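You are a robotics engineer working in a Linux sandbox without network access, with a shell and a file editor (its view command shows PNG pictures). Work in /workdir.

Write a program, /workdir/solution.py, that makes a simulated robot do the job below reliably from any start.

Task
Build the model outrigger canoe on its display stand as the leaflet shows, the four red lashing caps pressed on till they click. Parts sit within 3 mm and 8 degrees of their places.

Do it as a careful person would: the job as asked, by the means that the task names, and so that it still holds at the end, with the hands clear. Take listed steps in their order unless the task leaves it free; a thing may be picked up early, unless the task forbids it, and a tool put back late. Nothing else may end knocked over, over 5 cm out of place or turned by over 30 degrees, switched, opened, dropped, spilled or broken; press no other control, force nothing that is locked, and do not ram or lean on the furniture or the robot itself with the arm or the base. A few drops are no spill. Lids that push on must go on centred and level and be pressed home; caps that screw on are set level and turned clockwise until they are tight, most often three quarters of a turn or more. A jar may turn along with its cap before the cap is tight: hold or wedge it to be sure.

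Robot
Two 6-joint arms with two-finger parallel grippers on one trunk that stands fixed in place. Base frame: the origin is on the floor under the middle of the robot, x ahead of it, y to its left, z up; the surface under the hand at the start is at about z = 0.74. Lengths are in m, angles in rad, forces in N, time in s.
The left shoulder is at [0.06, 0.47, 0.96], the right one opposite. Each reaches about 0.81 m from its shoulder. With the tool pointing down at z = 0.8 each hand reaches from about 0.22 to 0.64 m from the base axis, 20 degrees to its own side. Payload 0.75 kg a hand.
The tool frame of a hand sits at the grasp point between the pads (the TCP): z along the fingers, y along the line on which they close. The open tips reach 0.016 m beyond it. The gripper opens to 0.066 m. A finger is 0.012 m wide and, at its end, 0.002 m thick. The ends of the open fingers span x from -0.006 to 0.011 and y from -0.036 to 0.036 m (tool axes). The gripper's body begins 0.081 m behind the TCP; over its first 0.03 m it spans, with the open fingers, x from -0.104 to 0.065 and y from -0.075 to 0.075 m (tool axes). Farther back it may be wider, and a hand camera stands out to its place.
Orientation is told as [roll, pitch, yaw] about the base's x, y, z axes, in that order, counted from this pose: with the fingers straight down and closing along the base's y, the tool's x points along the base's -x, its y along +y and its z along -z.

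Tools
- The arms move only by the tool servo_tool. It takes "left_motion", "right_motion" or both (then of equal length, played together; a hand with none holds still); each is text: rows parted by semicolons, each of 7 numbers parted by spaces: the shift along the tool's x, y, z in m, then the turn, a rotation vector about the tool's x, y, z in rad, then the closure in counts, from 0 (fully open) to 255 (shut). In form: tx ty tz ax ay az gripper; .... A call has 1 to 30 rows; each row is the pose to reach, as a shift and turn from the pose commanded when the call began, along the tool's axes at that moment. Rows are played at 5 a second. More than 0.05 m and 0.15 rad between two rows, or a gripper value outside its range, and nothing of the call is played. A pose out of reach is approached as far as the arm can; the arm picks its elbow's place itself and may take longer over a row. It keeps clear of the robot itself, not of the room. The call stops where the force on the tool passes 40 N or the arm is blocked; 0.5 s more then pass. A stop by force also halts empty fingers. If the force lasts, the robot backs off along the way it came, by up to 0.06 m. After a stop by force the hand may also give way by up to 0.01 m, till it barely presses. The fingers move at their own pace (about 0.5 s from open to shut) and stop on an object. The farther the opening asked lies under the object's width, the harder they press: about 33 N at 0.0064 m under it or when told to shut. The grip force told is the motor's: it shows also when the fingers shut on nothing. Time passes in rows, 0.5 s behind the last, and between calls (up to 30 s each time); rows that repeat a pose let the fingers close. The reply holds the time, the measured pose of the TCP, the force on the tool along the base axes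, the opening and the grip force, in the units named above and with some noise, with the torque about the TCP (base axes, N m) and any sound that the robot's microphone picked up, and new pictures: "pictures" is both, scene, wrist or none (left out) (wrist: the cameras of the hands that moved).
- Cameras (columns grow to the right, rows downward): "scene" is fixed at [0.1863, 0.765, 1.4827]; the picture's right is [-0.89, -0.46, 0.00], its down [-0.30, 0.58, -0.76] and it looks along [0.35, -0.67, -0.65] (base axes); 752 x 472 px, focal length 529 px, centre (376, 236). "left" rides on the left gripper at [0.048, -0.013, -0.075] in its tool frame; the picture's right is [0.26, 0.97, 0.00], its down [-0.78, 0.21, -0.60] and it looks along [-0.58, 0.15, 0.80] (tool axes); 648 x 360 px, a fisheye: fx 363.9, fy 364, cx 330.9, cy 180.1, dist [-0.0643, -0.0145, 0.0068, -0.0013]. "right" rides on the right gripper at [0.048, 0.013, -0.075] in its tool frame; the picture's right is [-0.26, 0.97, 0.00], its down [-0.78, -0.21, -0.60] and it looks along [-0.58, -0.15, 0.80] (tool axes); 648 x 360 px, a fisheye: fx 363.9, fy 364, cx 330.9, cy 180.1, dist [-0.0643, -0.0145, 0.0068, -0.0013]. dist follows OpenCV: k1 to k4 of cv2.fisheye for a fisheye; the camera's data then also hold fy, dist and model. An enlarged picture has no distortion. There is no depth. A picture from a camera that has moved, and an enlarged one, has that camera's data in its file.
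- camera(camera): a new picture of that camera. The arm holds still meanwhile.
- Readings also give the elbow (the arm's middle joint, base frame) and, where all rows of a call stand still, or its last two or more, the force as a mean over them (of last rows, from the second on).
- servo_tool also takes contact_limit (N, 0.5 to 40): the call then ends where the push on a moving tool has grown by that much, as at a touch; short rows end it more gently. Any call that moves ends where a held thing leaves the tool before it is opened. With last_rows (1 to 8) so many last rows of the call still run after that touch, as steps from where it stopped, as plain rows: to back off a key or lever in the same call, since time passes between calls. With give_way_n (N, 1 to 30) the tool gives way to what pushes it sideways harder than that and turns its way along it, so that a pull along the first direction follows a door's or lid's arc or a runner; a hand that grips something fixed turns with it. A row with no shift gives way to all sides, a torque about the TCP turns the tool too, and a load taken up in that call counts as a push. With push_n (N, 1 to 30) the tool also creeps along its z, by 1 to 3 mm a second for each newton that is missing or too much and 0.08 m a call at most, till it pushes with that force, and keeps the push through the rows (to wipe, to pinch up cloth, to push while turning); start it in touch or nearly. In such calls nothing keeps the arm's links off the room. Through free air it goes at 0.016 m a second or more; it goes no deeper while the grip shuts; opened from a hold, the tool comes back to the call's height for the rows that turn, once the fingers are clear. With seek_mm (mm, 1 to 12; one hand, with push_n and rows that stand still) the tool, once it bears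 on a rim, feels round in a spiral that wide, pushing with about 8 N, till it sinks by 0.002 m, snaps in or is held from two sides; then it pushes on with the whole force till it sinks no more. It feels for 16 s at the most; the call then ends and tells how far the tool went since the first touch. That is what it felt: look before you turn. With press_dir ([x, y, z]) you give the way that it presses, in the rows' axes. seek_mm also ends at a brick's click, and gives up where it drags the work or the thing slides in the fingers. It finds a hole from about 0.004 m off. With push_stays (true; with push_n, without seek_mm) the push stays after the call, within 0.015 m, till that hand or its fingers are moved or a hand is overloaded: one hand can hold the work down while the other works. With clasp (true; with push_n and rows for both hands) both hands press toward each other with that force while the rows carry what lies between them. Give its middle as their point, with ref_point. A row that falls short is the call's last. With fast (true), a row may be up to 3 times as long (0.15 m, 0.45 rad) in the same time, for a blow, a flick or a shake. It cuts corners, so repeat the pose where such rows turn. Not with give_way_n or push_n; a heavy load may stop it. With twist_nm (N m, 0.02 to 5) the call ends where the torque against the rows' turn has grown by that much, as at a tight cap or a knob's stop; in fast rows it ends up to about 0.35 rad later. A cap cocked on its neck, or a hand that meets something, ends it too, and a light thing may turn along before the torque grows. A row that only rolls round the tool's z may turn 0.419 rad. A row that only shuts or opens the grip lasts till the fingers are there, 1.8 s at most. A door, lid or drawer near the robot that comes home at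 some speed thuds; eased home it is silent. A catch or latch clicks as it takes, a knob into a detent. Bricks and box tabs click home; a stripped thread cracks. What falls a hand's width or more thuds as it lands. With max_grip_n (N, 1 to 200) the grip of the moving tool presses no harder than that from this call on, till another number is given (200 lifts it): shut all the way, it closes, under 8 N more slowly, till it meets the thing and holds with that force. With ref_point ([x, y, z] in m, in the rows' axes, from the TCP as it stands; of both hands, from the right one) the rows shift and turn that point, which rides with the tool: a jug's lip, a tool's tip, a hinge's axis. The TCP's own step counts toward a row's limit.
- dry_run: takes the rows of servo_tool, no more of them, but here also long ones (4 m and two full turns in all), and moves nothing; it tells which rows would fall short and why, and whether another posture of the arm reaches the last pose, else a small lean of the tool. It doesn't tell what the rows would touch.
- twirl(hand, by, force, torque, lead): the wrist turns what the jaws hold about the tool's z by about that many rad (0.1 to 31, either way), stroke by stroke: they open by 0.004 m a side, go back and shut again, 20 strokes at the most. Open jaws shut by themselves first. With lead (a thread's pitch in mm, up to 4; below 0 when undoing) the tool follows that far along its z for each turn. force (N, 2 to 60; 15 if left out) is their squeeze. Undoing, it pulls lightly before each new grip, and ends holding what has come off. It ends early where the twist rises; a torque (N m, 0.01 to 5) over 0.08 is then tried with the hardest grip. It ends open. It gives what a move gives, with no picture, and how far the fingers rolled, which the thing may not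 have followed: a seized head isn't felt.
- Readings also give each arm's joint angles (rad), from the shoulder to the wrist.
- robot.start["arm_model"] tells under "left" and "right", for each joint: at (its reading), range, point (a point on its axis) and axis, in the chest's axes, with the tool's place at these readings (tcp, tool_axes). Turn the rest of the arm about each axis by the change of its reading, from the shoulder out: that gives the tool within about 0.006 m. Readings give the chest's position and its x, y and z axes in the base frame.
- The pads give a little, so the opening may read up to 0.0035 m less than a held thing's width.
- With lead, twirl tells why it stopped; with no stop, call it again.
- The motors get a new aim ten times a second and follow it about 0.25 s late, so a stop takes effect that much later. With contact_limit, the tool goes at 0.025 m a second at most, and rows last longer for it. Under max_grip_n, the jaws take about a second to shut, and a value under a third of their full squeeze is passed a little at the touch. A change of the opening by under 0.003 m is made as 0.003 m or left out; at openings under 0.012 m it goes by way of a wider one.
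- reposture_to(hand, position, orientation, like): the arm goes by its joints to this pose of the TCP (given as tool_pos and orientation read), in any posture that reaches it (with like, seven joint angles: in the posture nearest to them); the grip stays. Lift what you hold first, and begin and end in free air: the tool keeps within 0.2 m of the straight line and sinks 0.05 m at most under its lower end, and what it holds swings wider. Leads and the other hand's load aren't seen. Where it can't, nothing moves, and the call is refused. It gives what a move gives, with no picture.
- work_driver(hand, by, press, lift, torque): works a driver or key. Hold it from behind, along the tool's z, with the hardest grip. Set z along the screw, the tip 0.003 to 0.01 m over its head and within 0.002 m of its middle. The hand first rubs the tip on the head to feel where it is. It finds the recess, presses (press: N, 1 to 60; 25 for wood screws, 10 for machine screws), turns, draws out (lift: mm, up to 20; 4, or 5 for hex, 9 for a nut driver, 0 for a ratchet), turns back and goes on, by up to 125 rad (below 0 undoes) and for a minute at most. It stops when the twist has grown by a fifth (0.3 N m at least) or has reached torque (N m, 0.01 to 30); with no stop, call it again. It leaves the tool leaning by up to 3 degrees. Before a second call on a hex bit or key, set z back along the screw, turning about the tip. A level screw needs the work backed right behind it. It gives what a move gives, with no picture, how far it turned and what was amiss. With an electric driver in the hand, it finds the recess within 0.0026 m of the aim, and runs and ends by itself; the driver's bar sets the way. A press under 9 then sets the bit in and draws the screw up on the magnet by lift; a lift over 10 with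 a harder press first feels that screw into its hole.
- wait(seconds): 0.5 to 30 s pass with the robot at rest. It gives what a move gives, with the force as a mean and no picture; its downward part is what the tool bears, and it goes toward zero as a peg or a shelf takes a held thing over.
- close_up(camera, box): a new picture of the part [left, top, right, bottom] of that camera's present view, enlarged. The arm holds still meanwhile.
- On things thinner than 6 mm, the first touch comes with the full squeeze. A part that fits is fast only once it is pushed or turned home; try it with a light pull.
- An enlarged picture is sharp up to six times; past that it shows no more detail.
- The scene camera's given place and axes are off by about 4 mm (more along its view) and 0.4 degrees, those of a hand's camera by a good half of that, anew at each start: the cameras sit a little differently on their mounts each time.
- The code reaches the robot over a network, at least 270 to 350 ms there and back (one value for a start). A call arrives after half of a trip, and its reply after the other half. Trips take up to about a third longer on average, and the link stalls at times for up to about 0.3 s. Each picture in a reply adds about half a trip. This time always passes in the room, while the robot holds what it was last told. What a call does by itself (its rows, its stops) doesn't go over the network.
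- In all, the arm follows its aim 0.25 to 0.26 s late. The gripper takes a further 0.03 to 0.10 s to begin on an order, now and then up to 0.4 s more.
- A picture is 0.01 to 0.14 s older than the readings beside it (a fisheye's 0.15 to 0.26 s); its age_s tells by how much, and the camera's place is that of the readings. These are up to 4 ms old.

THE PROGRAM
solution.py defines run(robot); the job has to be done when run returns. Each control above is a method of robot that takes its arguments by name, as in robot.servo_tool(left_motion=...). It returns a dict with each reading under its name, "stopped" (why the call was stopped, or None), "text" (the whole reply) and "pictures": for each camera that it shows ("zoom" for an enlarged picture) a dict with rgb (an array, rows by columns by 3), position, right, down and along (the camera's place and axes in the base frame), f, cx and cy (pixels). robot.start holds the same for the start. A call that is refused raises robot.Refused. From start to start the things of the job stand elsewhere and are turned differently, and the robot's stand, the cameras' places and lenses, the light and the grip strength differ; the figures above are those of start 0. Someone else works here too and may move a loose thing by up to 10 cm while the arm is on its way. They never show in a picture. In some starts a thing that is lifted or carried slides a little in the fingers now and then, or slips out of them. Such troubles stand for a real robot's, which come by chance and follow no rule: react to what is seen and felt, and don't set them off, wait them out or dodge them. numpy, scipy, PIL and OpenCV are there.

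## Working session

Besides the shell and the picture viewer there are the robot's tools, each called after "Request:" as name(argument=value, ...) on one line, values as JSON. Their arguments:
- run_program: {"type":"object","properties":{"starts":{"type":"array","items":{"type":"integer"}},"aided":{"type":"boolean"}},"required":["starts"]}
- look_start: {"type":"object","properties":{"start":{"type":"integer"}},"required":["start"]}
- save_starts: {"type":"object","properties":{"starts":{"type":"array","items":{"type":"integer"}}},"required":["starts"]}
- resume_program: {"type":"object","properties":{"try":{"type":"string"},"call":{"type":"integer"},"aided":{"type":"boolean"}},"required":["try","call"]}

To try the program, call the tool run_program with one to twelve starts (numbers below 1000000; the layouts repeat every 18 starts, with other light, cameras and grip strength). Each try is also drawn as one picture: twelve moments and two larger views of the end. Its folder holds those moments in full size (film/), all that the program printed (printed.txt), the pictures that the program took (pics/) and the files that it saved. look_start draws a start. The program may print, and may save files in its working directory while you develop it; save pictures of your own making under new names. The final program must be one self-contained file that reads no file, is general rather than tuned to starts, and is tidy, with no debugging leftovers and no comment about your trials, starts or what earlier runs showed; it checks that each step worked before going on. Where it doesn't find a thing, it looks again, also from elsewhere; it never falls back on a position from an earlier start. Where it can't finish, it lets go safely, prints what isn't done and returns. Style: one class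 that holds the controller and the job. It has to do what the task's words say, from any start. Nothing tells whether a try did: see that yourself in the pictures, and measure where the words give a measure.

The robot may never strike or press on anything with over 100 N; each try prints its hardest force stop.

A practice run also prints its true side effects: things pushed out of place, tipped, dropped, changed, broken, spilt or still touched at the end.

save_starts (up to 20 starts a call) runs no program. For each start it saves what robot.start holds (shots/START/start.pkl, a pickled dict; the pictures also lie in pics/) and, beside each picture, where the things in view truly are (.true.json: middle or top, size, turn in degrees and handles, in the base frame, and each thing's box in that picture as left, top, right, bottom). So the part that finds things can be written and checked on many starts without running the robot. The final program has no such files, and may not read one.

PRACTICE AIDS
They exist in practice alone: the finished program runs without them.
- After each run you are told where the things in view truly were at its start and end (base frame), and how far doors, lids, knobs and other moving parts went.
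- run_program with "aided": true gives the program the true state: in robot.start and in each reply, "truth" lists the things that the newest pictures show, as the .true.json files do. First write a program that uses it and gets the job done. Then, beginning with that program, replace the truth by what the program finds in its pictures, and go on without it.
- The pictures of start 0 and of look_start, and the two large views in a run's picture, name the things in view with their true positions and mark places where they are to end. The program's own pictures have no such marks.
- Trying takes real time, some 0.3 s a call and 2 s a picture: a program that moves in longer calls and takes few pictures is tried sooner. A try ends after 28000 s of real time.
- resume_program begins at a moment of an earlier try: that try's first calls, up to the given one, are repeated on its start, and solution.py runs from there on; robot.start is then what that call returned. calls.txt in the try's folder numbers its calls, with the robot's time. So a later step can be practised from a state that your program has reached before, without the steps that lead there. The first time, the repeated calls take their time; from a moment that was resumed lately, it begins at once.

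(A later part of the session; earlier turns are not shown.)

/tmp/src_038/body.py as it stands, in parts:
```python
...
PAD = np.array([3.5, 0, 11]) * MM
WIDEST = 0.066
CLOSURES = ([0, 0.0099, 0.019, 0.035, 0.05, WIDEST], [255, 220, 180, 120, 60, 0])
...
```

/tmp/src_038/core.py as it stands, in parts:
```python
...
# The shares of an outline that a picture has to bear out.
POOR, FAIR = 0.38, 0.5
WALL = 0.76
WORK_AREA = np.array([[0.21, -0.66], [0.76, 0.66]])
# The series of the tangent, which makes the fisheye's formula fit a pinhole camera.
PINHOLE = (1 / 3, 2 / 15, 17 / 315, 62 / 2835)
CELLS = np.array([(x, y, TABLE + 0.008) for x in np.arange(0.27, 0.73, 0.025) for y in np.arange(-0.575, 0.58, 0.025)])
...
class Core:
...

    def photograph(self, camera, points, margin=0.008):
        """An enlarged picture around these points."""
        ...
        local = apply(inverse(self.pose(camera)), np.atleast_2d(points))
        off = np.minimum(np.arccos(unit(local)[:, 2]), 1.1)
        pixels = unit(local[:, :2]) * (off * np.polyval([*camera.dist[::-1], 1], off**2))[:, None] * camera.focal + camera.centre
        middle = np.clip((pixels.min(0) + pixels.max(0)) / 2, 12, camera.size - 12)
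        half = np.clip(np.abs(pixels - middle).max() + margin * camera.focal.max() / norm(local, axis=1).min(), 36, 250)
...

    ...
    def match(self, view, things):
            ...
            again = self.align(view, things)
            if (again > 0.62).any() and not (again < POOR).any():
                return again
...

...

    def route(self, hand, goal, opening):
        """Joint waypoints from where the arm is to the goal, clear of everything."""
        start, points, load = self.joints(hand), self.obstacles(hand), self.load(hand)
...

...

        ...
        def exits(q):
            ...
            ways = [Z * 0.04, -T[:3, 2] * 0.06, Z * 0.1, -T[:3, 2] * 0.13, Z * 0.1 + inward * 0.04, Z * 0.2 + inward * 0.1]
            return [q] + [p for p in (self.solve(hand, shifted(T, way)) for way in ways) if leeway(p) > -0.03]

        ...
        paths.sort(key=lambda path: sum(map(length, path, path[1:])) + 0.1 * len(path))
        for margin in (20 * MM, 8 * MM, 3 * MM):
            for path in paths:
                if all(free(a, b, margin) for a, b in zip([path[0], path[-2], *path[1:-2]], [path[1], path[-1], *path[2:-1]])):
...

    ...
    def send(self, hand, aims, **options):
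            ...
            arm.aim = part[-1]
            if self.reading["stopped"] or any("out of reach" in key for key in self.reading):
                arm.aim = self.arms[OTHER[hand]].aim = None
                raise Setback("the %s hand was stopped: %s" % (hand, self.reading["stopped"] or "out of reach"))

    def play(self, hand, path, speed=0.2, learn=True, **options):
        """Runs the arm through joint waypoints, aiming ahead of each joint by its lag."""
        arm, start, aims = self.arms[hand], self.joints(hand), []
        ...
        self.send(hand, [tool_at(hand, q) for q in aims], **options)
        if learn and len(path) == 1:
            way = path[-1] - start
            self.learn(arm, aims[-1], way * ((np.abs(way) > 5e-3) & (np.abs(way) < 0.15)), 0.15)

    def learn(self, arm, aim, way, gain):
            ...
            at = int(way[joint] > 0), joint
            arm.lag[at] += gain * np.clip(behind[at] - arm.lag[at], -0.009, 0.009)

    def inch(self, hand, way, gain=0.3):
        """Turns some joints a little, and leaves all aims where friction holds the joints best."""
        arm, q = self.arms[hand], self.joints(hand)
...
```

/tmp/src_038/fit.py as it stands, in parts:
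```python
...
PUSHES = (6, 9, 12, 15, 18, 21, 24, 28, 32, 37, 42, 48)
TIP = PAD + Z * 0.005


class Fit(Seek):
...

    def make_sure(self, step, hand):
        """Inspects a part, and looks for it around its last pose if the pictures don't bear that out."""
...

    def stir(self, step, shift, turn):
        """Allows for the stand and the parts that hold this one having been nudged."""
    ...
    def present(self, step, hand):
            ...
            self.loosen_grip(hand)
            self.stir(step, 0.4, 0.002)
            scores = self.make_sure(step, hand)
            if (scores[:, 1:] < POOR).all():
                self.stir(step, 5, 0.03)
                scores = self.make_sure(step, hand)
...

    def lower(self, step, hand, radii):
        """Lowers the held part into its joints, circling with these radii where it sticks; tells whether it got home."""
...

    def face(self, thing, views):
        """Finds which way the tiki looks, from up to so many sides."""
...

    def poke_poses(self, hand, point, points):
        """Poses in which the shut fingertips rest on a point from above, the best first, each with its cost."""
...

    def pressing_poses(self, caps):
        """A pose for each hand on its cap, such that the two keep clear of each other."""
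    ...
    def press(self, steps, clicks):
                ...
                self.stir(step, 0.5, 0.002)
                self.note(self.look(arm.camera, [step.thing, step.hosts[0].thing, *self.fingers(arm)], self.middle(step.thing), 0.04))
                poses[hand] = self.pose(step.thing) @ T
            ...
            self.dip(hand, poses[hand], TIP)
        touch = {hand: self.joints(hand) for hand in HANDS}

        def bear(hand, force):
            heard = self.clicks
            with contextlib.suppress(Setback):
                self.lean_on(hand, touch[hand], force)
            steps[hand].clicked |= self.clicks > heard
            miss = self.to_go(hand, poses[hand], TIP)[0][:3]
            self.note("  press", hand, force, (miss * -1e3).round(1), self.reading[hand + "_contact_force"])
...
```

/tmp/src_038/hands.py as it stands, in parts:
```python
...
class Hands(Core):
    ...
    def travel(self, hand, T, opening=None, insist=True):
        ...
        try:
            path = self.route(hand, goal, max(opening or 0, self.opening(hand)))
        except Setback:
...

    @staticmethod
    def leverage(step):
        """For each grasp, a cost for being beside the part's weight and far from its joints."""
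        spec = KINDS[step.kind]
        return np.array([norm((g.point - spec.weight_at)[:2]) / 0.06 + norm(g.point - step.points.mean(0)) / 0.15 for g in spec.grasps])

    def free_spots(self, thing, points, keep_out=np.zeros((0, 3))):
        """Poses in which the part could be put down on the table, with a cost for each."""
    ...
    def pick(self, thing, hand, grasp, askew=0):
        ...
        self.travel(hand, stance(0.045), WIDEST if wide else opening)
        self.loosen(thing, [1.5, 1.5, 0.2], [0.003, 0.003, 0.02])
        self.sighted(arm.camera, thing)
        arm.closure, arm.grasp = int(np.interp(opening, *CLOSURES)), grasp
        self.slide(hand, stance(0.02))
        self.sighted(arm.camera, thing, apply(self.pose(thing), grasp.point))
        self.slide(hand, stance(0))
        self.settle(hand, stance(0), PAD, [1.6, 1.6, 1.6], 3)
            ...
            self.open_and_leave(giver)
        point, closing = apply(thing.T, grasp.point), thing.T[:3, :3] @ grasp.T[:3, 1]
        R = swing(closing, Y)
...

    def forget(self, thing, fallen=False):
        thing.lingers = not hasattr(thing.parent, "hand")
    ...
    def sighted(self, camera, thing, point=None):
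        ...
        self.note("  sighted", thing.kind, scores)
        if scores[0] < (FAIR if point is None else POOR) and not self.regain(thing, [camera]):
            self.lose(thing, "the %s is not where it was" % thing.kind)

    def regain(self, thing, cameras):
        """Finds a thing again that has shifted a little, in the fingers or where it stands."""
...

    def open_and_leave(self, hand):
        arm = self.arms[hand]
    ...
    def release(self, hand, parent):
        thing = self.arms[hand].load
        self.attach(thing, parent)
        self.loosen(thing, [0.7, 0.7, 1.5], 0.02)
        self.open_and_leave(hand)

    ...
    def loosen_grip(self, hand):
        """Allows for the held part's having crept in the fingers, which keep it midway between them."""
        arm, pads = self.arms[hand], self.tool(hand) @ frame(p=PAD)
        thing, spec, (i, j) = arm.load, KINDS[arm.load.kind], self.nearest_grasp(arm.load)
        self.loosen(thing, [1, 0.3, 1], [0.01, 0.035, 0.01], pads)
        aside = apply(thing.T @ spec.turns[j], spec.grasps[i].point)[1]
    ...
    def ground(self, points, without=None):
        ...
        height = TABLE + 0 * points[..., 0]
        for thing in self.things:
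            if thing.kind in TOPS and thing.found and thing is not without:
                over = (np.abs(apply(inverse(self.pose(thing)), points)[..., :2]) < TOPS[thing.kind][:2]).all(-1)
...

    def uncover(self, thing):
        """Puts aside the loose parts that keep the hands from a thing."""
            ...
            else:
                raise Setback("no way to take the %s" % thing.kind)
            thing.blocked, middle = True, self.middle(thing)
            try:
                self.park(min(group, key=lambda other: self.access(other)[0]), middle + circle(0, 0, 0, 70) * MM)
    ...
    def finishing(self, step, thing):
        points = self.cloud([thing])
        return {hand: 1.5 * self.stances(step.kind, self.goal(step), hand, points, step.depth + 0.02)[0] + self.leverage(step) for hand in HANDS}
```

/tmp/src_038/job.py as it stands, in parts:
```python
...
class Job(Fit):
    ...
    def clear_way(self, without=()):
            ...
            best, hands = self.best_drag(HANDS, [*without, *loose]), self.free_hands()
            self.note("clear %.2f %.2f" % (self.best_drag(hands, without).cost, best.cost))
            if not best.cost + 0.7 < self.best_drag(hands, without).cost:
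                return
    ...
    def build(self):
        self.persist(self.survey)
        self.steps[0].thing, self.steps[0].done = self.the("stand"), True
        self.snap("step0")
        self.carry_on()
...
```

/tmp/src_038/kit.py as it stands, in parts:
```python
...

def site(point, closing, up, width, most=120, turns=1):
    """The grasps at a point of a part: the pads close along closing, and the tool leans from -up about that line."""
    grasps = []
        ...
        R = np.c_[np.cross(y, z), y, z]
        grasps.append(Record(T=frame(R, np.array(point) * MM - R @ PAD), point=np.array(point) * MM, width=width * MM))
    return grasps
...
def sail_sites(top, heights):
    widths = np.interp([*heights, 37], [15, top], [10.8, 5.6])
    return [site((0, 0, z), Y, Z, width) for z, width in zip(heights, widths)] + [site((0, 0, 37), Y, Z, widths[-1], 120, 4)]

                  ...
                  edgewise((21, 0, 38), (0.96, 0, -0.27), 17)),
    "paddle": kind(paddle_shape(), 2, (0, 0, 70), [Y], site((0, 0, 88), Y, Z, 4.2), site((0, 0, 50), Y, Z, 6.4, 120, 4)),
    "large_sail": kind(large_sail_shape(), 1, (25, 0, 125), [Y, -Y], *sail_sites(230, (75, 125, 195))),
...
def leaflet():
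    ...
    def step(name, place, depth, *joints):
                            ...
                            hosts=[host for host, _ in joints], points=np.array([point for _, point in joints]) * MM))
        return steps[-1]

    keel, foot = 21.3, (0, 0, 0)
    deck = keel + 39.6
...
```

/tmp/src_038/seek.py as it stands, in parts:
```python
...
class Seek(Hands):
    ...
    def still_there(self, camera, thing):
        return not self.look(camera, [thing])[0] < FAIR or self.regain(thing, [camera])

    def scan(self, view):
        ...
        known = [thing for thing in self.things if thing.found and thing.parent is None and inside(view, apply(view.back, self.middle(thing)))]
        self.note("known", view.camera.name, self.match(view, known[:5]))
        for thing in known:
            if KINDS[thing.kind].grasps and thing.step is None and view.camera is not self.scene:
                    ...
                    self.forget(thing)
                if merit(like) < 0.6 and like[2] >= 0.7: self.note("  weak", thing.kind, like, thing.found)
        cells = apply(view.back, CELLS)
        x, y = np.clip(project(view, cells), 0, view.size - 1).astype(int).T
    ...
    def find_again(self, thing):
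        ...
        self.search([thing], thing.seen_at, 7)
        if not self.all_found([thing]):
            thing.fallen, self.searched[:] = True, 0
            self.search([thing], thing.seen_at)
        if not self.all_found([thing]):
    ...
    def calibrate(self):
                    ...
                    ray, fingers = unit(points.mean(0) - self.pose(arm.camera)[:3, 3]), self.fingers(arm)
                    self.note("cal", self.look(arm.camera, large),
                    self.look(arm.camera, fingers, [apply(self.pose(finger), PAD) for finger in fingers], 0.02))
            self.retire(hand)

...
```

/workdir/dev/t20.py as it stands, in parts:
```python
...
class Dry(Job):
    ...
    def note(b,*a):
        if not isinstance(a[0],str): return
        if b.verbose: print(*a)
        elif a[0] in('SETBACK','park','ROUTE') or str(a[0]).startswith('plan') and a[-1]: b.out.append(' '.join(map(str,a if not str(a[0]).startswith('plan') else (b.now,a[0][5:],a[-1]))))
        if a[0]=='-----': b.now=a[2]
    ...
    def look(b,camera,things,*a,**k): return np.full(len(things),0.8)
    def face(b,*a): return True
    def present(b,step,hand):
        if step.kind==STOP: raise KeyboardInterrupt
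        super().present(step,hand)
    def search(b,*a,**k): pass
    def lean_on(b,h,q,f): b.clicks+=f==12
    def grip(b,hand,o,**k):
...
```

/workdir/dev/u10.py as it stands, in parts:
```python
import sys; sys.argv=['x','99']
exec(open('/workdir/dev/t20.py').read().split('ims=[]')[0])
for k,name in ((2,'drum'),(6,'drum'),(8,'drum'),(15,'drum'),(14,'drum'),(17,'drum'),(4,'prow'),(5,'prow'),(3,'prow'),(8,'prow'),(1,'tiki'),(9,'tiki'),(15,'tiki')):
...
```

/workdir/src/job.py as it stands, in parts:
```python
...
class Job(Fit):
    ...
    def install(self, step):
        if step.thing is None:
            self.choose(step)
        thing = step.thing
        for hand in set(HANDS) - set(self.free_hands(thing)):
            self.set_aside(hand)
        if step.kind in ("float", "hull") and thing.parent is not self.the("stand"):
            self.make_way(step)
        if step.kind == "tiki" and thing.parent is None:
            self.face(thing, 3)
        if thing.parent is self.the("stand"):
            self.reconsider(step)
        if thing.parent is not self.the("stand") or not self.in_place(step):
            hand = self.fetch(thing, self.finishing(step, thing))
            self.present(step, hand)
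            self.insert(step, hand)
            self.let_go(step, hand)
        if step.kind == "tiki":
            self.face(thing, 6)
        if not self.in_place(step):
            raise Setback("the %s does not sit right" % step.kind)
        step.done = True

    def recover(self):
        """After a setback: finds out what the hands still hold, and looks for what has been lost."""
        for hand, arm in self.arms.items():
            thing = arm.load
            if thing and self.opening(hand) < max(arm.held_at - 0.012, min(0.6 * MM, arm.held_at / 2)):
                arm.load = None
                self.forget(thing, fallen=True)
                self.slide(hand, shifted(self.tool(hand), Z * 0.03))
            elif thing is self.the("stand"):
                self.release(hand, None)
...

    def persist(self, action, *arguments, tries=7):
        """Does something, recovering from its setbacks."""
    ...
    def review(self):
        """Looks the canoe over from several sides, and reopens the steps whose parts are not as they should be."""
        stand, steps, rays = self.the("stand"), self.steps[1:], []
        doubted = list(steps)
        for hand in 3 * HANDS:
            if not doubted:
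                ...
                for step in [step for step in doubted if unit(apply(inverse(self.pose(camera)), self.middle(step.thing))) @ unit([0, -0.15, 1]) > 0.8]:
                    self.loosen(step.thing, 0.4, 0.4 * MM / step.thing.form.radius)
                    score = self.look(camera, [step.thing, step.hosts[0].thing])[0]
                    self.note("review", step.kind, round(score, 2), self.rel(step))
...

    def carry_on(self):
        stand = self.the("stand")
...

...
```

```bash
cd /workdir/dev; cat > /tmp/e1.py <<'E'
from ed import *
# ---- kit
sub('src/kit.py','''def site(point, closing, up, width, most=120, turns=1):
    """The grasps at a point of a part: the pads close along closing, and the tool leans from -up about that line."""''',
'''def site(point, closing, up, width, most=120, turns=1, spins=False):
    """The grasps at a point of a part: the pads close along closing, and the tool leans from -up about that line.

    A part that is held by a round shaft spins easily in the fingers.
    """''')
sub('src/kit.py','point=np.array(point) * MM, width=width * MM))','point=np.array(point) * MM, width=width * MM, spins=spins))')
sub('src/kit.py','''    return [site((0, 0, z), Y, Z, width) for z, width in zip(heights, widths)] + [site((0, 0, 37), Y, Z, widths[-1], 120, 4)]''',
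'''    return [site((0, 0, z), Y, Z, width, turns=4 if z == 37 else 1, spins=True) for z, width in zip([*heights, 37], widths)]''')
sub('src/kit.py','site((0, 0, 50), Y, Z, 6.4, 120, 4))','site((0, 0, 50), Y, Z, 6.4, turns=4, spins=True))')
cut('src/kit.py','    keel, foot = 21.3','    return steps','''    keel, foot, port, starboard = 21.3, (0, 0, 0), 54.75, -61.25
    deck, middle = keel + 39.6, (port + starboard) / 2
    stand = step("stand", (0, 0, 0), 0)
    outrigger = step("float", (0, starboard, keel), 12, (stand, (-50, 0, 0)), (stand, (50, 0, 0)))
    hull = step("hull", (0, port, keel), 12, (stand, (-60, 0, 0)), (stand, (60, 0, 0)))
    for x in (46, 0, -46):
        step("seat", (x, port, deck - 13.2), 13.2, (hull, foot))
    booms = [step("boom", (x, middle, deck), 19.4, (hull, (0, 58, 0)), (outrigger, (0, -58, 0))) for x in (85, -85)]
    for host, x in itertools.product((hull, outrigger), (85, -85)):
        step("cap", (x, host.T[1, 3] / MM, deck + 10.7), 8.7, (host, foot))
    platform = step("platform", (0, middle, deck + 9.8), 9.2, (booms[0], (85, 0, 0)), (booms[1], (-85, 0, 0)))
    step("tiki", (-36, middle, deck + 18.8), 10, (platform, foot))
    step("drum", (36, middle, deck + 18.8), 10, (platform, foot))
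    step("prow", (-178, port, deck), 15.2, (hull, (0, 0, -15.2)))
    step("stern", (178, port, deck), 15.2, (hull, (0, 0, -15.2)))
    for x in (128.3, -128.3):
        step("paddle", (x, -5.3, 14), 16.3, (stand, foot))
    step("large_sail", (-128, port, deck - 14), 14, (hull, foot))
    step("small_sail", (128, port, deck - 14), 14, (hull, foot))
''')
sub('src/kit.py','port, starboard = 21.3, (0, 0, 0), 54.75','hull_y, float_y = 21.3, (0, 0, 0), 54.75')
s=open('/workdir/src/kit.py').read().replace('starboard','float_y').replace(' port,',' hull_y,').replace('(port +','(hull_y +'); open('/workdir/src/kit.py','w').write(s)

# ---- core
sub('src/core.py','POOR, FAIR = 0.38, 0.5','POOR, FAIR, GOOD = 0.38, 0.5, 0.62')
sub('src/core.py','if (again > 0.62).any()','if (again > GOOD).any()')
sub('src/core.py','''    def photograph(self, camera, points, margin=0.008):''','''    @staticmethod
    def pixels(camera, points):
        """Where points in a camera's frame are in its plain picture."""
        off = np.minimum(np.arccos(unit(points)[:, 2]), 1.1)
        return unit(points[:, :2]) * (off * np.polyval([*camera.dist[::-1], 1], off**2))[:, None] * camera.focal + camera.centre

    def photograph(self, camera, points, margin=0.008):''')
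cut('src/core.py','        off = np.minimum(np.arccos(unit(local)[:, 2]), 1.1)','        middle = np.clip((pixels','        pixels = self.pixels(camera, local)\n')
sub('src/core.py','if leeway(p) > -0.03]','if leeway(p) > min(0, leeway(q)) - 0.03]')
sub('src/core.py','for margin in (20 * MM, 8 * MM, 3 * MM):\n            for path in paths:','for margin in (20 * MM, 8 * MM, 3 * MM, -2 * MM)[:3 + brushing]:\n            for path in paths:')
sub('src/core.py','''    def route(self, hand, goal, opening):
        """Joint waypoints from where the arm is to the goal, clear of everything."""''','''    def route(self, hand, goal, opening, brushing):
        """Joint waypoints from where the arm is to the goal, clear of everything or at worst brushing past."""''')
sub('src/core.py','''            if self.reading["stopped"] or any("out of reach" in key for key in self.reading):
                arm.aim = self.arms[OTHER[hand]].aim = None
                raise Setback("the %s hand was stopped: %s" % (hand, self.reading["stopped"] or "out of reach"))
''','''            if self.reading["stopped"] or any("out of reach" in key for key in self.reading):
                arm.aim = self.arms[OTHER[hand]].aim = None
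                raise Setback("the %s hand was stopped: %s" % (hand, self.reading["stopped"] or "out of reach"))
        if norm(self.reading[hand + "_contact_force"]) > OVERLOAD:
            arm.aim = self.arms[OTHER[hand]].aim = None
''')
sub('src/core.py','WALL = 0.76\n','''WALL = 0.76
# Near its force limit the robot may drop both arms' aims between two calls.
OVERLOAD = 34
''')
sub('src/core.py','''        if learn and len(path) == 1:
''','''        if learn and norm((self.tool(hand) - self.frames(hand, path[-1])[-1])[:3, 3]) > 0.014:
            self.note("ASTRAY", hand, (self.tool(hand) - self.frames(hand, path[-1])[-1])[:3, 3])
            arm.aim = None
        elif learn and len(path) == 1:
''')
sub('src/core.py','''-0.009, 0.009)

''','''-0.009, 0.009)
        arm.lag = np.clip(arm.lag, LAG - np.ptp(LAG, axis=0) / 2 - 0.004, LAG + np.ptp(LAG, axis=0) / 2 + 0.004)

''')

# ---- hands
sub('src/hands.py','max(opening or 0, self.opening(hand)))','max(opening or 0, self.opening(hand)), not insist)')
sub('src/hands.py','''        self.loosen(thing, [1.5, 1.5, 0.2], [0.003, 0.003, 0.02])
        self.sighted(arm.camera, thing)
''','''        self.loosen(thing, [1.5, 1.5, 0.2], [0.003, 0.003, 0.02])
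        if not giver:
            self.sighted(arm.camera, thing)
        elif not self.regain(thing, [arm.camera, self.arms[giver].camera]).any():
            raise Setback("the %s can't be made out in the hand" % thing.kind)
''')
cut('src/hands.py','        point, closing = apply(thing.T, grasp.point)','    def forget','''        point, closing, axis = apply(thing.T, grasp.point), thing.T[:3, :3] @ grasp.T[:3, 1], thing.T[:3, 2]
        R = swing(unit(Y - axis * axis[1]) if grasp.spins else closing, Y)
        thing.T = frame(R, point * [1, 0, 1] - R @ point) @ thing.T
        self.loosen(thing, np.add([0.7, 0.7, 0.5], 4 * abs(askew)), [0.015, 0.025, 0.015 + 0.04 * grasp.spins], self.pads(hand))

    def pads(self, hand):
        """The frame between the pads: they close along its y, and its z is the held part's as nearly as can be."""
        x, _, z = self.arms[hand].load.T[:3, 2]
        return self.tool(hand) @ frame(rotation(Y * math.atan2(x, z)), PAD)

''')
sub('src/hands.py','and not self.regain(thing, [camera]):\n            self.lose','and not self.regain(thing, [camera]).any():\n            self.lose')
cut('src/hands.py','    def regain(self','    def open_and_leave','''    def slack(self, thing):
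        """How a thing may have shifted, in the fingers, in its joints or where it stands: a frame, and mm and rad along its axes."""
        if hasattr(thing.parent, "hand"):
            spins = thing.parent.grasp.spins
            return self.pads(thing.parent.hand), np.array([6 - 4 * spins, 0.5, 6]), np.array([0.02, 0.4 - 0.2 * spins, 0.02 + 0.2 * spins])
        if thing.parent:
            return self.pose(thing), np.array([2, 2, 4]), np.array([0.05, 0.05, 0.1])
        return frame(p=self.middle(thing)), np.array([5, 5, 2]), np.array([0.04, 0.04, 0.15])

    def regain(self, thing, cameras):
        """Searches pictures of a whole thing for it near its last pose; gives their scores, or zeros if they don't show it."""
        W, (about, shift, turn) = self.pose(thing), self.slack(thing)
        views = [self.expose(self.photograph(camera, apply(W, thing.form.corners), 0.03), self.things) for camera in cameras]
        steps = self.random.normal(size=(1500, 6)) * np.r_[shift * MM, turn]
        poses = np.array([about @ twist(step) for step in steps]) @ inverse(about) @ W
        best = best_poses(views, thing.form, poses, 0.3 * shift + 0.6, 0.15 * turn + 0.01, apply(inverse(W), about[:3, 3]), 8, about[:3, :3])[0][0]
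        before, results = self.remember(), []
        for T, handicap in ((W, 0), (best, 0.03)):
            thing.T = inverse(self.pose(thing.parent)) @ T
            self.loosen(thing, 0.2 * shift + 0.4, 0.1 * turn + 0.01, about)
            scores = np.nan_to_num([self.match(view, [thing])[0] for view in views], nan=POOR)
            results.append((scores.mean() - handicap, scores, self.remember()))
            self.restore(before)
        _, scores, memory = max(results, key=lambda result: result[0])
        shown = scores.max() > (FAIR if scores.min() >= POOR else GOOD + 0.06)
        self.restore(memory if shown else before)
        self.note("  REGAIN", thing.kind, *[result[1].round(2) for result in results], (untwist(inverse(about) @ self.pose(thing) @ inverse(W) @ about) * 1e3).round(1))
        return scores * shown

''')
sub('src/hands.py','''        thing = self.arms[hand].load
        self.attach(thing, parent)
        self.loosen(thing, [0.7, 0.7, 1.5], 0.02)
''','''        self.attach(self.arms[hand].load, parent)
''')
sub('src/hands.py','''        arm, pads = self.arms[hand], self.tool(hand) @ frame(p=PAD)
''','''        arm, pads = self.arms[hand], self.pads(hand)
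''')
sub('src/hands.py','[0.01, 0.035, 0.01], pads)','[0.01, 0.035, 0.01 + 0.015 * arm.grasp.spins], pads)')
sub('src/hands.py','''    def free_spots(self''','''    def blindness(self, step, hand):
        """For each grasp, a cost for the joints being out of the hand's own picture, or the part being right before the lens."""
        spec, camera = KINDS[step.kind], self.arms[hand].camera
        backs = [inverse(grasp.T @ camera.T) for grasp in spec.grasps]
        pixels = np.array([self.pixels(camera, apply(back, step.points[:1]))[0] for back in backs])
        nearest = np.array([norm(apply(back, spec.form.skin), axis=1).min() for back in backs])
        return (np.minimum(pixels, camera.size - pixels).min(1) < 20) * (len(step.points) == 1) + 3 * np.clip(2 - nearest / 0.025, 0, 1)

    def free_spots(self''')
sub('src/hands.py','''        return {hand: 1.5 * self.stances(step.kind, self.goal(step), hand, points, step.depth + 0.02)[0] + self.leverage(step) for hand in HANDS}''',
'''        return {hand: 1.5 * self.stances(step.kind, self.goal(step), hand, points, step.depth + 0.02)[0] + self.leverage(step)
                + self.blindness(step, hand) for hand in HANDS}''')
sub('src/seek.py','< FAIR or self.regain(thing, [camera])','< FAIR or self.regain(thing, [camera]).any()')
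E
python /tmp/e1.py; tail -30 ../src/kit.py | head -12; export OMP_NUM_THREADS=1; cat > t33.py <<'E'
import os; os.chdir('/tmp')
from mock import *
from job import *
b=Job(Mock(0))
for s in b.steps[1:]:
    c=b.blindness(s,'left'); g=KINDS[s.kind].grasps
    bad=[(int(x.point[2]*1e3),round(np.degrees(np.arctan2(x.T[0,2],-x.T[2,2]))),int(x.T[1,1]),round(v,1)) for x,v in zip(g,c.tolist()) if v>0.2 and abs(x.T[1,1])>0.99 and x.T[2,2]<-0.3]
    if s.kind not in('cap','seat') or s is b.steps[3] or s is b.steps[8]: print(s.kind,len(g),(c>0.2).sum(),bad if 'sail' in s.kind or s.kind=='paddle' else '')
E
python t33.py
```

```text
    Each has a part's place on the stand (mm), how deep the part goes in, and its joints: the step that holds it there
    and the point of the part that first engages.
    """
    steps = []

    def step(name, place, depth, *joints):
        steps.append(Record(kind=name, T=placed(*place), depth=depth * MM, thing=None, done=False, clicked=False,
                            hosts=[host for host, _ in joints], points=np.array([point for _, point in joints]) * MM))
        return steps[-1]

    keel, foot = 21.3, (0, 0, 0)
    deck = keel + 39.6Traceback (most recent call last):
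  File "/tmp/e1.py", line 1, in <module>
    from ed import *
ModuleNotFoundError: No module named 'ed'
Traceback (most recent call last):
  File "/workdir/dev/t33.py", line 6, in <module>
    c=b.blindness(s,'left'); g=KINDS[s.kind].grasps
      ^^^^^^^^^^^
AttributeError: 'Job' object has no attribute 'blindness'
```

```bash
cd /workdir/dev; export OMP_NUM_THREADS=1; PYTHONPATH=/workdir/dev python /tmp/e1.py && python t33.py
```

```text
float 23 7 
hull 27 8 
seat 186 0 
boom 162 28 
boom 162 28 
cap 62 0 
platform 63 11 
tiki 356 80 
drum 62 0 
prow 196 67 
stern 163 75 
paddle 169 99 [(88, 72, 1, 1.0), (88, 60, 1, 1.0), (88, 48, 1, 1.0), (88, 36, 1, 1.0), (88, 24, 1, 1.0), (88, 12, 1, 1.0), (88, -12, -1, 1.0), (88, -24, -1, 1.0), (88, -36, -1, 1.0), (88, -48, -1, 1.0), (88, -60, -1, 1.0), (88, -72, -1, 1.0), (50, 72, 1, 1.0), (50, 60, 1, 1.0), (50, 48, 1, 1.0), (50, 48, -1, 0.5), (50, 36, 1, 1.0), (50, 36, -1, 1.1), (50, 24, 1, 1.0), (50, 24, -1, 1.4), (50, 12, -1, 0.9), (50, -12, 1, 0.9), (50, -24, 1, 1.4), (50, -24, -1, 1.0), (50, -36, 1, 1.1), (50, -36, -1, 1.0), (50, -48, 1, 0.4), (50, -48, -1, 1.0), (50, -60, -1, 1.0), (50, -72, -1, 1.0)]
paddle 169 99 [(88, 72, 1, 1.0), (88, 60, 1, 1.0), (88, 48, 1, 1.0), (88, 36, 1, 1.0), (88, 24, 1, 1.0), (88, 12, 1, 1.0), (88, -12, -1, 1.0), (88, -24, -1, 1.0), (88, -36, -1, 1.0), (88, -48, -1, 1.0), (88, -60, -1, 1.0), (88, -72, -1, 1.0), (50, 72, 1, 1.0), (50, 60, 1, 1.0), (50, 48, 1, 1.0), (50, 48, -1, 0.5), (50, 36, 1, 1.0), (50, 36, -1, 1.1), (50, 24, 1, 1.0), (50, 24, -1, 1.4), (50, 12, -1, 0.9), (50, -12, 1, 0.9), (50, -24, 1, 1.4), (50, -24, -1, 1.0), (50, -36, 1, 1.1), (50, -36, -1, 1.0), (50, -48, 1, 0.4), (50, -48, -1, 1.0), (50, -60, -1, 1.0), (50, -72, -1, 1.0)]
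large_sail 145 84 [(75, 72, 1, 1.0), (75, 60, 1, 1.0), (75, 48, -1, 1.9), (125, 72, 1, 1.0), (125, 60, 1, 1.0), (125, 48, 1, 1.0), (125, 48, -1, 1.8), (125, 36, 1, 1.0), (125, 24, 1, 1.0), (195, 72, 1, 1.0), (195, 60, 1, 1.0), (195, 48, 1, 1.0), (195, 36, 1, 1.0), (195, 24, 1, 1.0), (195, 12, 1, 1.0), (195, 0, 1, 1.0), (195, 0, -1, 2.7), (37, 72, 1, 1.0), (37, 60, 1, 1.0), (37, 48, -1, 2.0)]
small_sail 184 118 [(72, 72, 1, 1.0), (72, 60, 1, 1.0), (72, 48, 1, 1.0), (72, 48, -1, 1.8), (72, 36, 1, 1.0), (72, 24, 1, 1.0), (72, -72, -1, 1.0), (102, 72, 1, 1.0), (102, 60, 1, 1.0), (102, 48, 1, 1.0), (102, 48, -1, 0.9), (102, 36, 1, 1.0), (102, 36, -1, 1.9), (102, 24, 1, 1.0), (102, 24, -1, 2.3), (102, 12, 1, 1.0), (102, 0, 1, 0.4), (102, -72, -1, 2.4), (137, 72, 1, 1.0), (137, 60, 1, 1.0), (137, 48, 1, 1.0), (137, 36, 1, 1.0), (137, 24, 1, 1.0), (137, 12, 1, 1.0), (137, 12, -1, 0.8), (137, 0, -1, 2.7), (137, -12, -1, 4.0), (137, -60, 1, 3.0), (137, -60, -1, 3.1), (137, -72, 1, 3.0), (137, -72, -1, 3.1), (37, 72, 1, 1.0), (37, 60, 1, 1.0), (37, 48, 1, 1.0), (37, 48, -1, 1.9), (37, -72, -1, 1.0)]
```

```bash
cd /workdir/dev; cat > /tmp/e2.py <<'E'
from ed import *
cut('src/core.py','    @staticmethod\n    def pixels','    def photograph')
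sub('src/core.py','        pixels = self.pixels(camera, local)\n','''        off = np.minimum(np.arccos(unit(local)[:, 2]), 1.1)
        pixels = unit(local[:, :2]) * (off * np.polyval([*camera.dist[::-1], 1], off**2))[:, None] * camera.focal + camera.centre
''')
cut('src/hands.py','    def blindness','    def free_spots','''    def blindness(self, step, hand):
        """For each grasp, a cost for the part's being right before the lens of the hand's camera."""
        spec = KINDS[step.kind]
        gaps = cKDTree(spec.form.skin).query([apply(grasp.T, self.arms[hand].camera.T[:3, 3]) for grasp in spec.grasps])[0]
        return 3 * np.clip(2 - gaps / 0.023, 0, 1)

''')
# ---- fit
cut('src/fit.py','    def make_sure','    def stir','''    def make_sure(self, step, hand, thorough=False):
        """Inspects a part, after a search in pictures of the whole of it if that is asked for or the inspection leaves a doubt."""
        if not thorough:
            scores = self.inspect(step, hand)
            if not (scores[:, 0] < FAIR).any():
                return scores
        whole = self.regain(step.thing, [self.arms[side].camera for side in (hand, OTHER[hand])])
        if thorough or whole.any():
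            scores = self.inspect(step, hand)
        scores[:, 0] = np.where(whole > GOOD, whole, scores[:, 0])
        return scores

''')
sub('src/fit.py','''            self.stir(step, 0.4, 0.002)
            scores = self.make_sure(step, hand)
            if (scores[:, 1:] < POOR).all():
                self.stir(step, 5, 0.03)''','''            self.stir(step, 0.4, 0.002)
            scores = self.make_sure(step, hand, step.thing.form.radius > LONG)
            if (scores[:, 1:] < POOR).all():
                self.stir(step, 5, 0.03)''')
sub('src/fit.py','TIP = PAD + Z * 0.005\n','''# Parts of a larger radius don't fit into a close picture of their joints.
LONG = 0.035
''')
sub('src/body.py','WIDEST = 0.066','TIP = PAD + Z * 0.005\nWIDEST = 0.066')
cut('src/fit.py','    def lower(self','    def face(','''    def sunk_to(self, step, hand):
        """How high the held part is over its place; beyond the cradles it can tip the boat instead of going in, which only pictures show."""
        memory = self.remember()
        if step.hosts[0].kind == "hull" and abs(step.T[0, 3]) > 0.1:
            hull = step.hosts[0]
            cradle = self.pose(hull.thing) @ frame(p=hull.points[int(step.T[0, 3] > 0)])
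            self.loosen(hull.thing, 0.3, [0.004, 0.025, 0.004], cradle)
            self.loosen(step.thing, 0.3, [0.003, 0.008, 0.003], self.pads(hand))
            self.inspect(step, hand)
        height = self.height(step)
        self.restore(memory)
        return height

    def lower(self, step, hand, radii):
        """Lowers the held part into its joints, circling with these radii where it sticks on their rims; tells whether it got home."""
        aim = min(step.depth, self.height(step)) - 3.5 * MM
        self.dip(hand, self.above(step, aim), apply(step.thing.T, step.points.mean(0)))
        while True:
            height = self.sunk_to(step, hand)
            self.note("  down", round(aim * 1e3, 1), self.rel(step), round(height * 1e3, 1))
            if height < 1.1 * MM:
                return True
            if height - aim > 2.8 * MM:
                for radius in radii if height > step.depth - 3 * MM else (1, 1.8, 2.6):
                    self.wiggle(step, hand, height - 3 * MM, radius * MM)
                    aim = self.sunk_to(step, hand)
                    self.note("  wiggle", radius, self.rel(step), round(aim * 1e3, 1))
                    if aim < max(height - 1.7 * MM, 1.1 * MM):
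                        break
                else:
                    return height < 2 * MM
                if aim < 1.1 * MM:
                    return True
            if aim < -2.4 * MM:
                return height < 2 * MM
            aim = max(aim - 4 * MM, -2.5 * MM)
            self.slide(hand, self.above(step, aim), 0.03, learn=False)

    def insert(self, step, hand):
        """Fits the held part, lifting it and aiming anew as long as it doesn't go in."""
        grasp, heard = self.arms[hand].grasp, self.clicks
        lever = norm(grasp.point - step.points.mean(0))
        spin = 0.5 * MM / max(norm(step.points[0] - step.points[-1]) / 2, 0.02)
        for attempt in range(4):
            if np.isinf(self.awkwardness(hand, self.above(step, 0)[None], grasp.width, step.depth)[0]) and attempt:
                break
            for height in (0.009, 0.0045):
                self.slide(hand, self.above(step, step.depth + height), 0.05)
            if (self.make_sure(step, hand)[:, 0] < POOR).sum() > (attempt == 0):
                break
            self.trim(hand, self.above(step, step.depth - 0.5 * MM), apply(step.thing.T, step.points.mean(0)), 0.015, spin)
            home = self.lower(step, hand, () if lever > 0.035 and attempt < 2 else (1, 1.8, 2.6)[:attempt + 1])
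            self.loosen_grip(hand)
            self.stir(step, 0.4, 0.002)
            self.make_sure(step, hand)
            if 1.6 * MM < self.height(step) < step.depth - 3 * MM:
                home = self.lower(step, hand, ())
            elif self.height(step) > 1.6 * MM:
                home = False
            step.clicked = self.clicks > heard
            if home or step.clicked or self.sunk_to(step, hand) < 1.6 * MM:
                return
            self.slide(hand, shifted(self.tool(hand), Z * (step.depth + 0.014 - self.height(step))), 0.04, learn=False)
            self.loosen_grip(hand)
            self.stir(step, 0.6, 0.003)
            self.make_sure(step, hand, step.thing.form.radius > LONG)
        self.slide(hand, shifted(self.tool(hand), Z * 0.02))
        raise Setback("the %s did not go in" % step.kind)

    def in_place(self, step):
        """Tells whether a part sits home; one that is down in its joints can't truly be beside them."""
        goal, W, misses = self.goal(step), self.pose(step.thing), self.misses(step)
        turns = KINDS[step.kind].turns
        turned = min(angle(goal @ turn, W) for turn in turns) if len(turns) <= 2 else math.acos(min(1, goal[:3, 2] @ W[:3, 2]))
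        return step.clicked or misses[:, 2].max() < 2.4 * MM and norm(misses, axis=1).max() < 4 * MM and turned < 0.125

    def shows(self, step, hand):
        """Tells whether both hands' pictures show a part that has been left on the stand."""
        joint = frame(p=apply(self.pose(step.thing), step.points.mean(0)))
        self.loosen(step.thing, [0.7, 0.7, 1.5], 0.035 if len(step.points) == 1 else 0.015, joint)
        self.stir(step, 0.4, 0.002)
        return (self.make_sure(step, hand, step.thing.form.radius > LONG and len(step.points) == 1)[:, 0] > FAIR).any()

    def reconsider(self, step):
        """Takes a close look with both hands at a part that has been left in its place, from other sides if need be."""
        points, seen = np.array([self.middle(step.thing), *apply(self.pose(step.thing), step.points)]), []
        for _ in range(3):
            rays = []
            for hand in sorted(HANDS, key=lambda hand: norm(SHOULDER[hand] - points[0])):
                self.peer(hand, points, np.add((0.18, 0.34), step.thing.form.radius / 2), across=rays, unlike=seen, without=[step.thing])
                rays.append(unit(points[0] - self.pose(self.arms[hand].camera)[:3, 3]))
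            if self.shows(step, hand):
                return
            seen = [0.6 * ray for ray in rays]
        self.lose(step.thing, "the %s has left its place" % step.kind, fallen=True)

''')
cut('src/fit.py','    def poke_poses','    def pressing_poses')
sub('src/hands.py','    def uncover(self','''    def poke_poses(self, hand, point, points, way=0 * X):
        """Poses in which the shut fingertips rest on a point from above and can be drawn this way; the best first, each with its cost."""
        turns = self.random.uniform([-np.pi, -0.8, -0.5], [np.pi, 0.8, 0.5], (800, 3)) * np.c_[np.ones(800), self.random.random((800, 2)) ** 0.7]
        tools = np.array([frame(rotation(Z * yaw) @ rotation([roll, lean, 0]) @ DOWN, point) for yaw, lean, roll in turns])
        tools = np.array([T @ frame(p=np.array([-3.5 + np.clip(T[2, 0] * 15, -3, 3), 0, -16]) * MM) for T in tools])
        costs = np.maximum(self.awkwardness(hand, tools, 0, 0.02), self.awkwardness(hand, shifted(tools, way), 0, 0.02))
        for i in np.argsort(costs)[:np.isfinite(costs).sum()]:
            if all(self.clearance(hand, self.solve(hand, shifted(tools[i], Z * 0.012 + share * way)), points, 0) > 8 * MM for share in (0, 1)):
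                yield costs[i], tools[i]

    def rake(self, thing):
        """Presses on a flat part that can't be grasped where it lies, and draws it to where it can."""
        W, points, options = self.pose(thing), self.cloud([thing]), []
        skin, solid = apply(W, thing.form.skin), cKDTree(points[points[:, 2] < TABLE + 0.03, :2])
        spot = skin[np.argmin(norm((skin - apply(W, KINDS[thing.kind].weight_at))[:, :2], axis=1) - 3 * skin[:, 2])]
        for way in [rotation(Z * np.pi * i / 6) @ X * far for i in range(12) for far in (0.035, 0.07)] * int(spot[2] < TABLE + 0.025):
            gaps = [solid.query((skin[::3] + share * way)[:, :2])[0].min() for share in np.linspace(0, 1, 6)]
            if min(gaps) > min(gaps[0] - MM, 0.008) and skin[:, 0].min() + way[0] > self.table[0] + 0.02:
                thing.T = shifted(W, way)
                access, thing.T = self.access(thing)[0], W
                options += [(cost + access + 2 * max(0, 1 - gaps[-1] / 0.03), hand, T, way) for hand in self.free_hands() if np.isfinite(access)
                            for cost, T in itertools.islice(self.poke_poses(hand, spot, points, way), 1)]
        if not options:
            raise Setback("no way to take the %s" % thing.kind)
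        _, hand, T, way = min(options, key=lambda option: option[0])
        self.note("rake", thing.kind, hand, way, T[:3, 2])
        self.make_room(hand, [T, shifted(T, way), shifted(T, Z * 0.04)])
        self.travel(hand, shifted(T, Z * 0.02), 0)
        self.sighted(self.arms[hand].camera, thing)
        T = self.pose(thing) @ inverse(W) @ T
        for offset in (Z * 0.006, Z * -0.007, way - Z * 0.007, way + Z * 0.04):
            self.slide(hand, shifted(T, offset), 0.04, learn=offset[2] > 0)
        thing.T = shifted(thing.T, way / 2)
        self.lose(thing, "the %s has been drawn nearer" % thing.kind, fallen=True)

    def uncover(self''')
sub('src/hands.py','''            else:
                raise Setback("no way to take the %s" % thing.kind)
            thing.blocked''','''            else:
                if thing.parent:
                    raise Setback("no way to take the %s off" % thing.kind)
                self.rake(thing)
            thing.blocked''')
sub('src/fit.py','''        touch = {hand: self.joints(hand) for hand in HANDS}

        def bear(hand, force):
            heard = self.clicks
            with contextlib.suppress(Setback):
                self.lean_on(hand, touch[hand], force)
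            steps[hand].clicked |= self.clicks > heard
''','''        touch, heights = {hand: self.joints(hand) for hand in HANDS}, {hand: [self.tool(hand)[2, 3]] for hand in HANDS}

        def bear(hand, force):
            heard = self.clicks
            with contextlib.suppress(Setback):
                self.lean_on(hand, touch[hand], force)
            for side in HANDS:
                heights[side] = [*heights[side][-2:], self.tool(side)[2, 3]]
            for _ in range(heard, self.clicks):
                steps[min(HANDS, key=lambda side: (steps[side].clicked, heights[side][-1] - heights[side][0]))].clicked = True
''')
# ---- job
cut('src/job.py','''        if step.thing is None:
            self.choose(step)''','    def recover','''        if step.thing is None:
            self.choose(step)
        thing, stand = step.thing, self.the("stand")
        for hand in set(HANDS) - set(self.free_hands(thing)):
            self.set_aside(hand)
        if not thing.found:
            self.find_again(thing)
        if step.kind in ("float", "hull") and thing.parent is not stand:
            self.make_way(step)
        if step.kind == "tiki" and thing.parent is None:
            self.face(thing, 3)
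        if thing.parent is stand:
            self.reconsider(step)
        if thing.parent is not stand or not self.in_place(step) and not self.carries(step):
            hand = self.fetch(thing, self.finishing(step, thing))
            self.present(step, hand)
            self.insert(step, hand)
            self.release(hand, stand)
            if not self.shows(step, hand):
                self.reconsider(step)
        if step.kind == "tiki":
            self.face(thing, 6)
        if not self.in_place(step):
            raise Setback("the %s does not sit right" % step.kind)
        step.done = True

    def carries(self, step):
        """Tells whether other parts have been put on a step's part."""
        return any(host is step and other.thing and other.thing.parent is self.the("stand") for other in self.steps for host in other.hosts)

''')
cut('src/job.py','''        for thing in self.things:
            if not thing.found and (thing.step or''','    def persist','''        if self.steps[0].done and not self.the("stand").found:
            self.find_again(self.the("stand"))

''')
cut('src/job.py','    def carry_on','    def let_down','''    def press_caps(self):
        caps = [step for step in self.steps if step.kind == "cap" and step.done]
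        for host in self.steps[2], self.steps[1]:
            pair = [cap for cap in caps if cap.hosts[0] is host]
            clicks = min(len(caps), self.clicks + sum(not cap.clicked for cap in pair))
            if len(pair) == 2 and clicks > self.clicks:
                self.try_to(self.press, pair, clicks, tries=4)

    def carry_on(self):
        stand = self.the("stand")
        for _ in range(3):
            for i, step in enumerate(self.steps):
                if not step.done and all(host.thing and host.thing.parent is stand or host.done for host in step.hosts):
                    self.note("-----", i, step.kind)
                    self.try_to(self.install, step, tries=3 if step.thing and step.thing.parent is stand else 8)
                    if step.kind == "hull" and self.work_cost(self.pose(stand)[None], self.cloud([stand]))[0] > 0.5:
                        self.try_to(self.clear_way, tries=3)
                        self.try_to(self.bring_stand, tries=3)
                    if step.kind == "cap":
                        self.press_caps()
                    self.snap("step%d" % i)
            self.try_to(self.review, tries=3)
            if all(step.done for step in self.steps):
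                return

''')
sub('src/job.py','''        stand, steps, rays = self.the("stand"), self.steps[1:], []
        doubted = list(steps)
''','''        stand, rays, doubted = self.the("stand"), [], [step for step in self.steps[1:] if step.done]
''')
sub('src/job.py','''                    self.loosen(step.thing, 0.4, 0.4 * MM / step.thing.form.radius)
''','''                    self.loosen(step.thing, 0.5, 0.012 if len(step.points) == 1 else 0.004, self.pose(step.thing))
''')
E
PYTHONPATH=/workdir/dev python /tmp/e2.py; grep -n "def shifted" -A6 ../src/geo.py; grep -n "hull_y\|float_y" ../src/kit.py | head -3; grep -n "0.0556" ../src/*.py
```

```text
53:def shifted(T, shift):
54-    T = T.copy()
55-    T[..., :3, 3] += shift
56-    return T
57-
58-
59-def twist(d):
97:    keel, foot, hull_y, float_y = 21.3, (0, 0, 0), 54.75, -61.25
98:    deck, middle = keel + 39.6, (hull_y + float_y) / 2
100:    outrigger = step("float", (0, float_y, keel), 12, (stand, (-50, 0, 0)), (stand, (50, 0, 0)))
../src/job.py:14:            gaps = np.minimum(gaps, (np.abs(local - [0, 0.0556]) - [0.205, 0.022]).max(2))
```

```bash
cd /workdir/dev; cat > /tmp/e3.py <<'E'
from ed import *
sub('src/hands.py','np.maximum(self.awkwardness(hand, tools, 0, 0.02), self.awkwardness(hand, shifted(tools, way), 0, 0.02))','np.maximum(self.awkwardness(hand, tools, 0), self.awkwardness(hand, shifted(tools, way), 0))')
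sub('src/job.py','''        if self.steps[0].done and not self.the("stand").found:
            self.find_again(self.the("stand"))
''','''        for thing in self.things:
            if not thing.found and (thing.seen_at is not None or thing.kind == "stand" and thing.step):
                self.find_again(thing)
''')
sub('src/job.py','''        self.steps[0].thing, self.steps[0].done = self.the("stand"), True
''','''        stand, first = self.the("stand"), self.steps[0]
        stand.step, first.thing, first.done = first, stand, True
''')
sub('src/job.py','[0, 0.0556]','[0, 0.055]')
sub('src/seek.py','''        if not self.all_found([thing]):
            raise Setback("found no''','''        if not self.all_found([thing]):
            thing.seen_at = None
            raise Setback("found no''')
sub('src/seek.py','''        self.note("known", view.camera.name, self.match(view, known[:5]))
''','''        self.match(view, known[:5])
''')
sub('src/seek.py','''                if merit(like) < 0.6 and like[2] >= 0.7: self.note("  weak", thing.kind, like, thing.found)
''','')
sub('src/seek.py','''                    self.note("cal", self.look(arm.camera, large),
                    self.look(arm.camera, fingers, [apply(self.pose(finger), PAD) for finger in fingers], 0.02))
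''','''                    self.look(arm.camera, large)
                    self.look(arm.camera, fingers, [apply(self.pose(finger), PAD) for finger in fingers], 0.02)
''')
sub('src/fit.py','self.note(self.look(arm.camera, [step.thing, step.hosts[0].thing, *self.fingers(arm)], self.middle(step.thing), 0.04))','self.look(arm.camera, [step.thing, step.hosts[0].thing, *self.fingers(arm)], self.middle(step.thing), 0.04)')
sub('src/job.py','''            self.note("clear %.2f %.2f" % (self.best_drag(hands, without).cost, best.cost))
''','')
sub('dev/t20.py','''    def face(b,*a): return True
''','''    def face(b,*a): return True
    def regain(b,t,c): return np.full(len(c),0.8)
    def find_again(b,t):
        if t.seen_at is None: raise Setback('found no '+t.kind)
        t.T=shifted(t.T,b.way/2); t.found=True
''')
sub('dev/t20.py',"        if not isinstance(a[0],str): return\n","        if not isinstance(a[0],str): return\n        if a[0]=='rake': b.way=a[3]; b.out.append('rake %s %s %s %s'%(a[1],a[2],a[3].round(3),a[4].round(2)))\n")
sub('dev/t20.py',"b.clicks+=f==12","b.clicks+=f==12")
E
PYTHONPATH=/workdir/dev python /tmp/e3.py; grep -n "self.note(" ../src/*.py | grep -E "look|match|align|regain" ; export OMP_NUM_THREADS=1 OPENBLAS_NUM_THREADS=1; (timeout 400 python t20.py 15,16,2 > /tmp/a.txt 2>&1 &) ; timeout 400 python t20.py 5,3,9 2>&1 | cut -c1-500; sleep 15; cat /tmp/a.txt | cut -c1-500
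```

```text
5 61s sim 1198 [396.  66.] -90 undone 0 park cap|hull 3.50 R|park boom|askew boom 0.7|seat 6.33 R|boom 2.60 H|park large_sail|prow 3.14 H|prow 7.78 H|askew prow -0.3|prow 3.13 H|stern 3.44 H|large_sail 3.56 H
3 61s sim 1218 [385.  28.] -90 undone 0 park cap|park boom|seat 5.81 H|askew seat 0.3|seat 2.13 R|boom 2.60 H|park small_sail|park large_sail|prow 3.27 H|prow 2.51 H|prow 6.00 H|prow 3.20 H|stern 3.49 H|large_sail 3.58 H|small_sail 5.82 H|small_sail 3.30 H
9 67s sim 1226 [440.  45.] -90 undone 0 park cap|park seat|seat 6.95 H|seat 2.62 R|boom 4.40 H|askew boom 0.7|tiki 5.20 H|tiki 2.50 H|prow 5.63 H|prow 3.11 H|stern 3.33 H|large_sail 8.00 H|large_sail 3.78 H|small_sail 4.82 H
15 50s sim 1145 [385.   7.] -90 undone 0 seat 3.15 R|boom 2.52 H|park large_sail|drum 2.21 H|SETBACK no way to take the prow|rake prow left [-0.061  0.035  0.   ] [ 0.6  -0.26 -0.76]|SETBACK the prow has been drawn nearer|prow 6.89 H|askew prow -0.7|prow 3.43 H|stern 3.37 H|large_sail 3.58 H|small_sail 3.85 H
16 59s sim 1059 [385. -26.] -90 undone 0 park seat|park cap|prow 6.70 R|askew prow -0.9|prow 3.27 H|stern 3.47 H|paddle 3.60 H|small_sail 3.89 H
found no large_sail
found no small_sail
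found no large_sail
found no small_sail
found no large_sail
found no small_sail
2 36s sim 883 [385.  24.] -90 undone 2 seat 2.55 R|boom 2.70 H|prow 5.37 H|prow 3.06 H|stern 3.41 H|SETBACK found no large_sail|SETBACK found no small_sail
```

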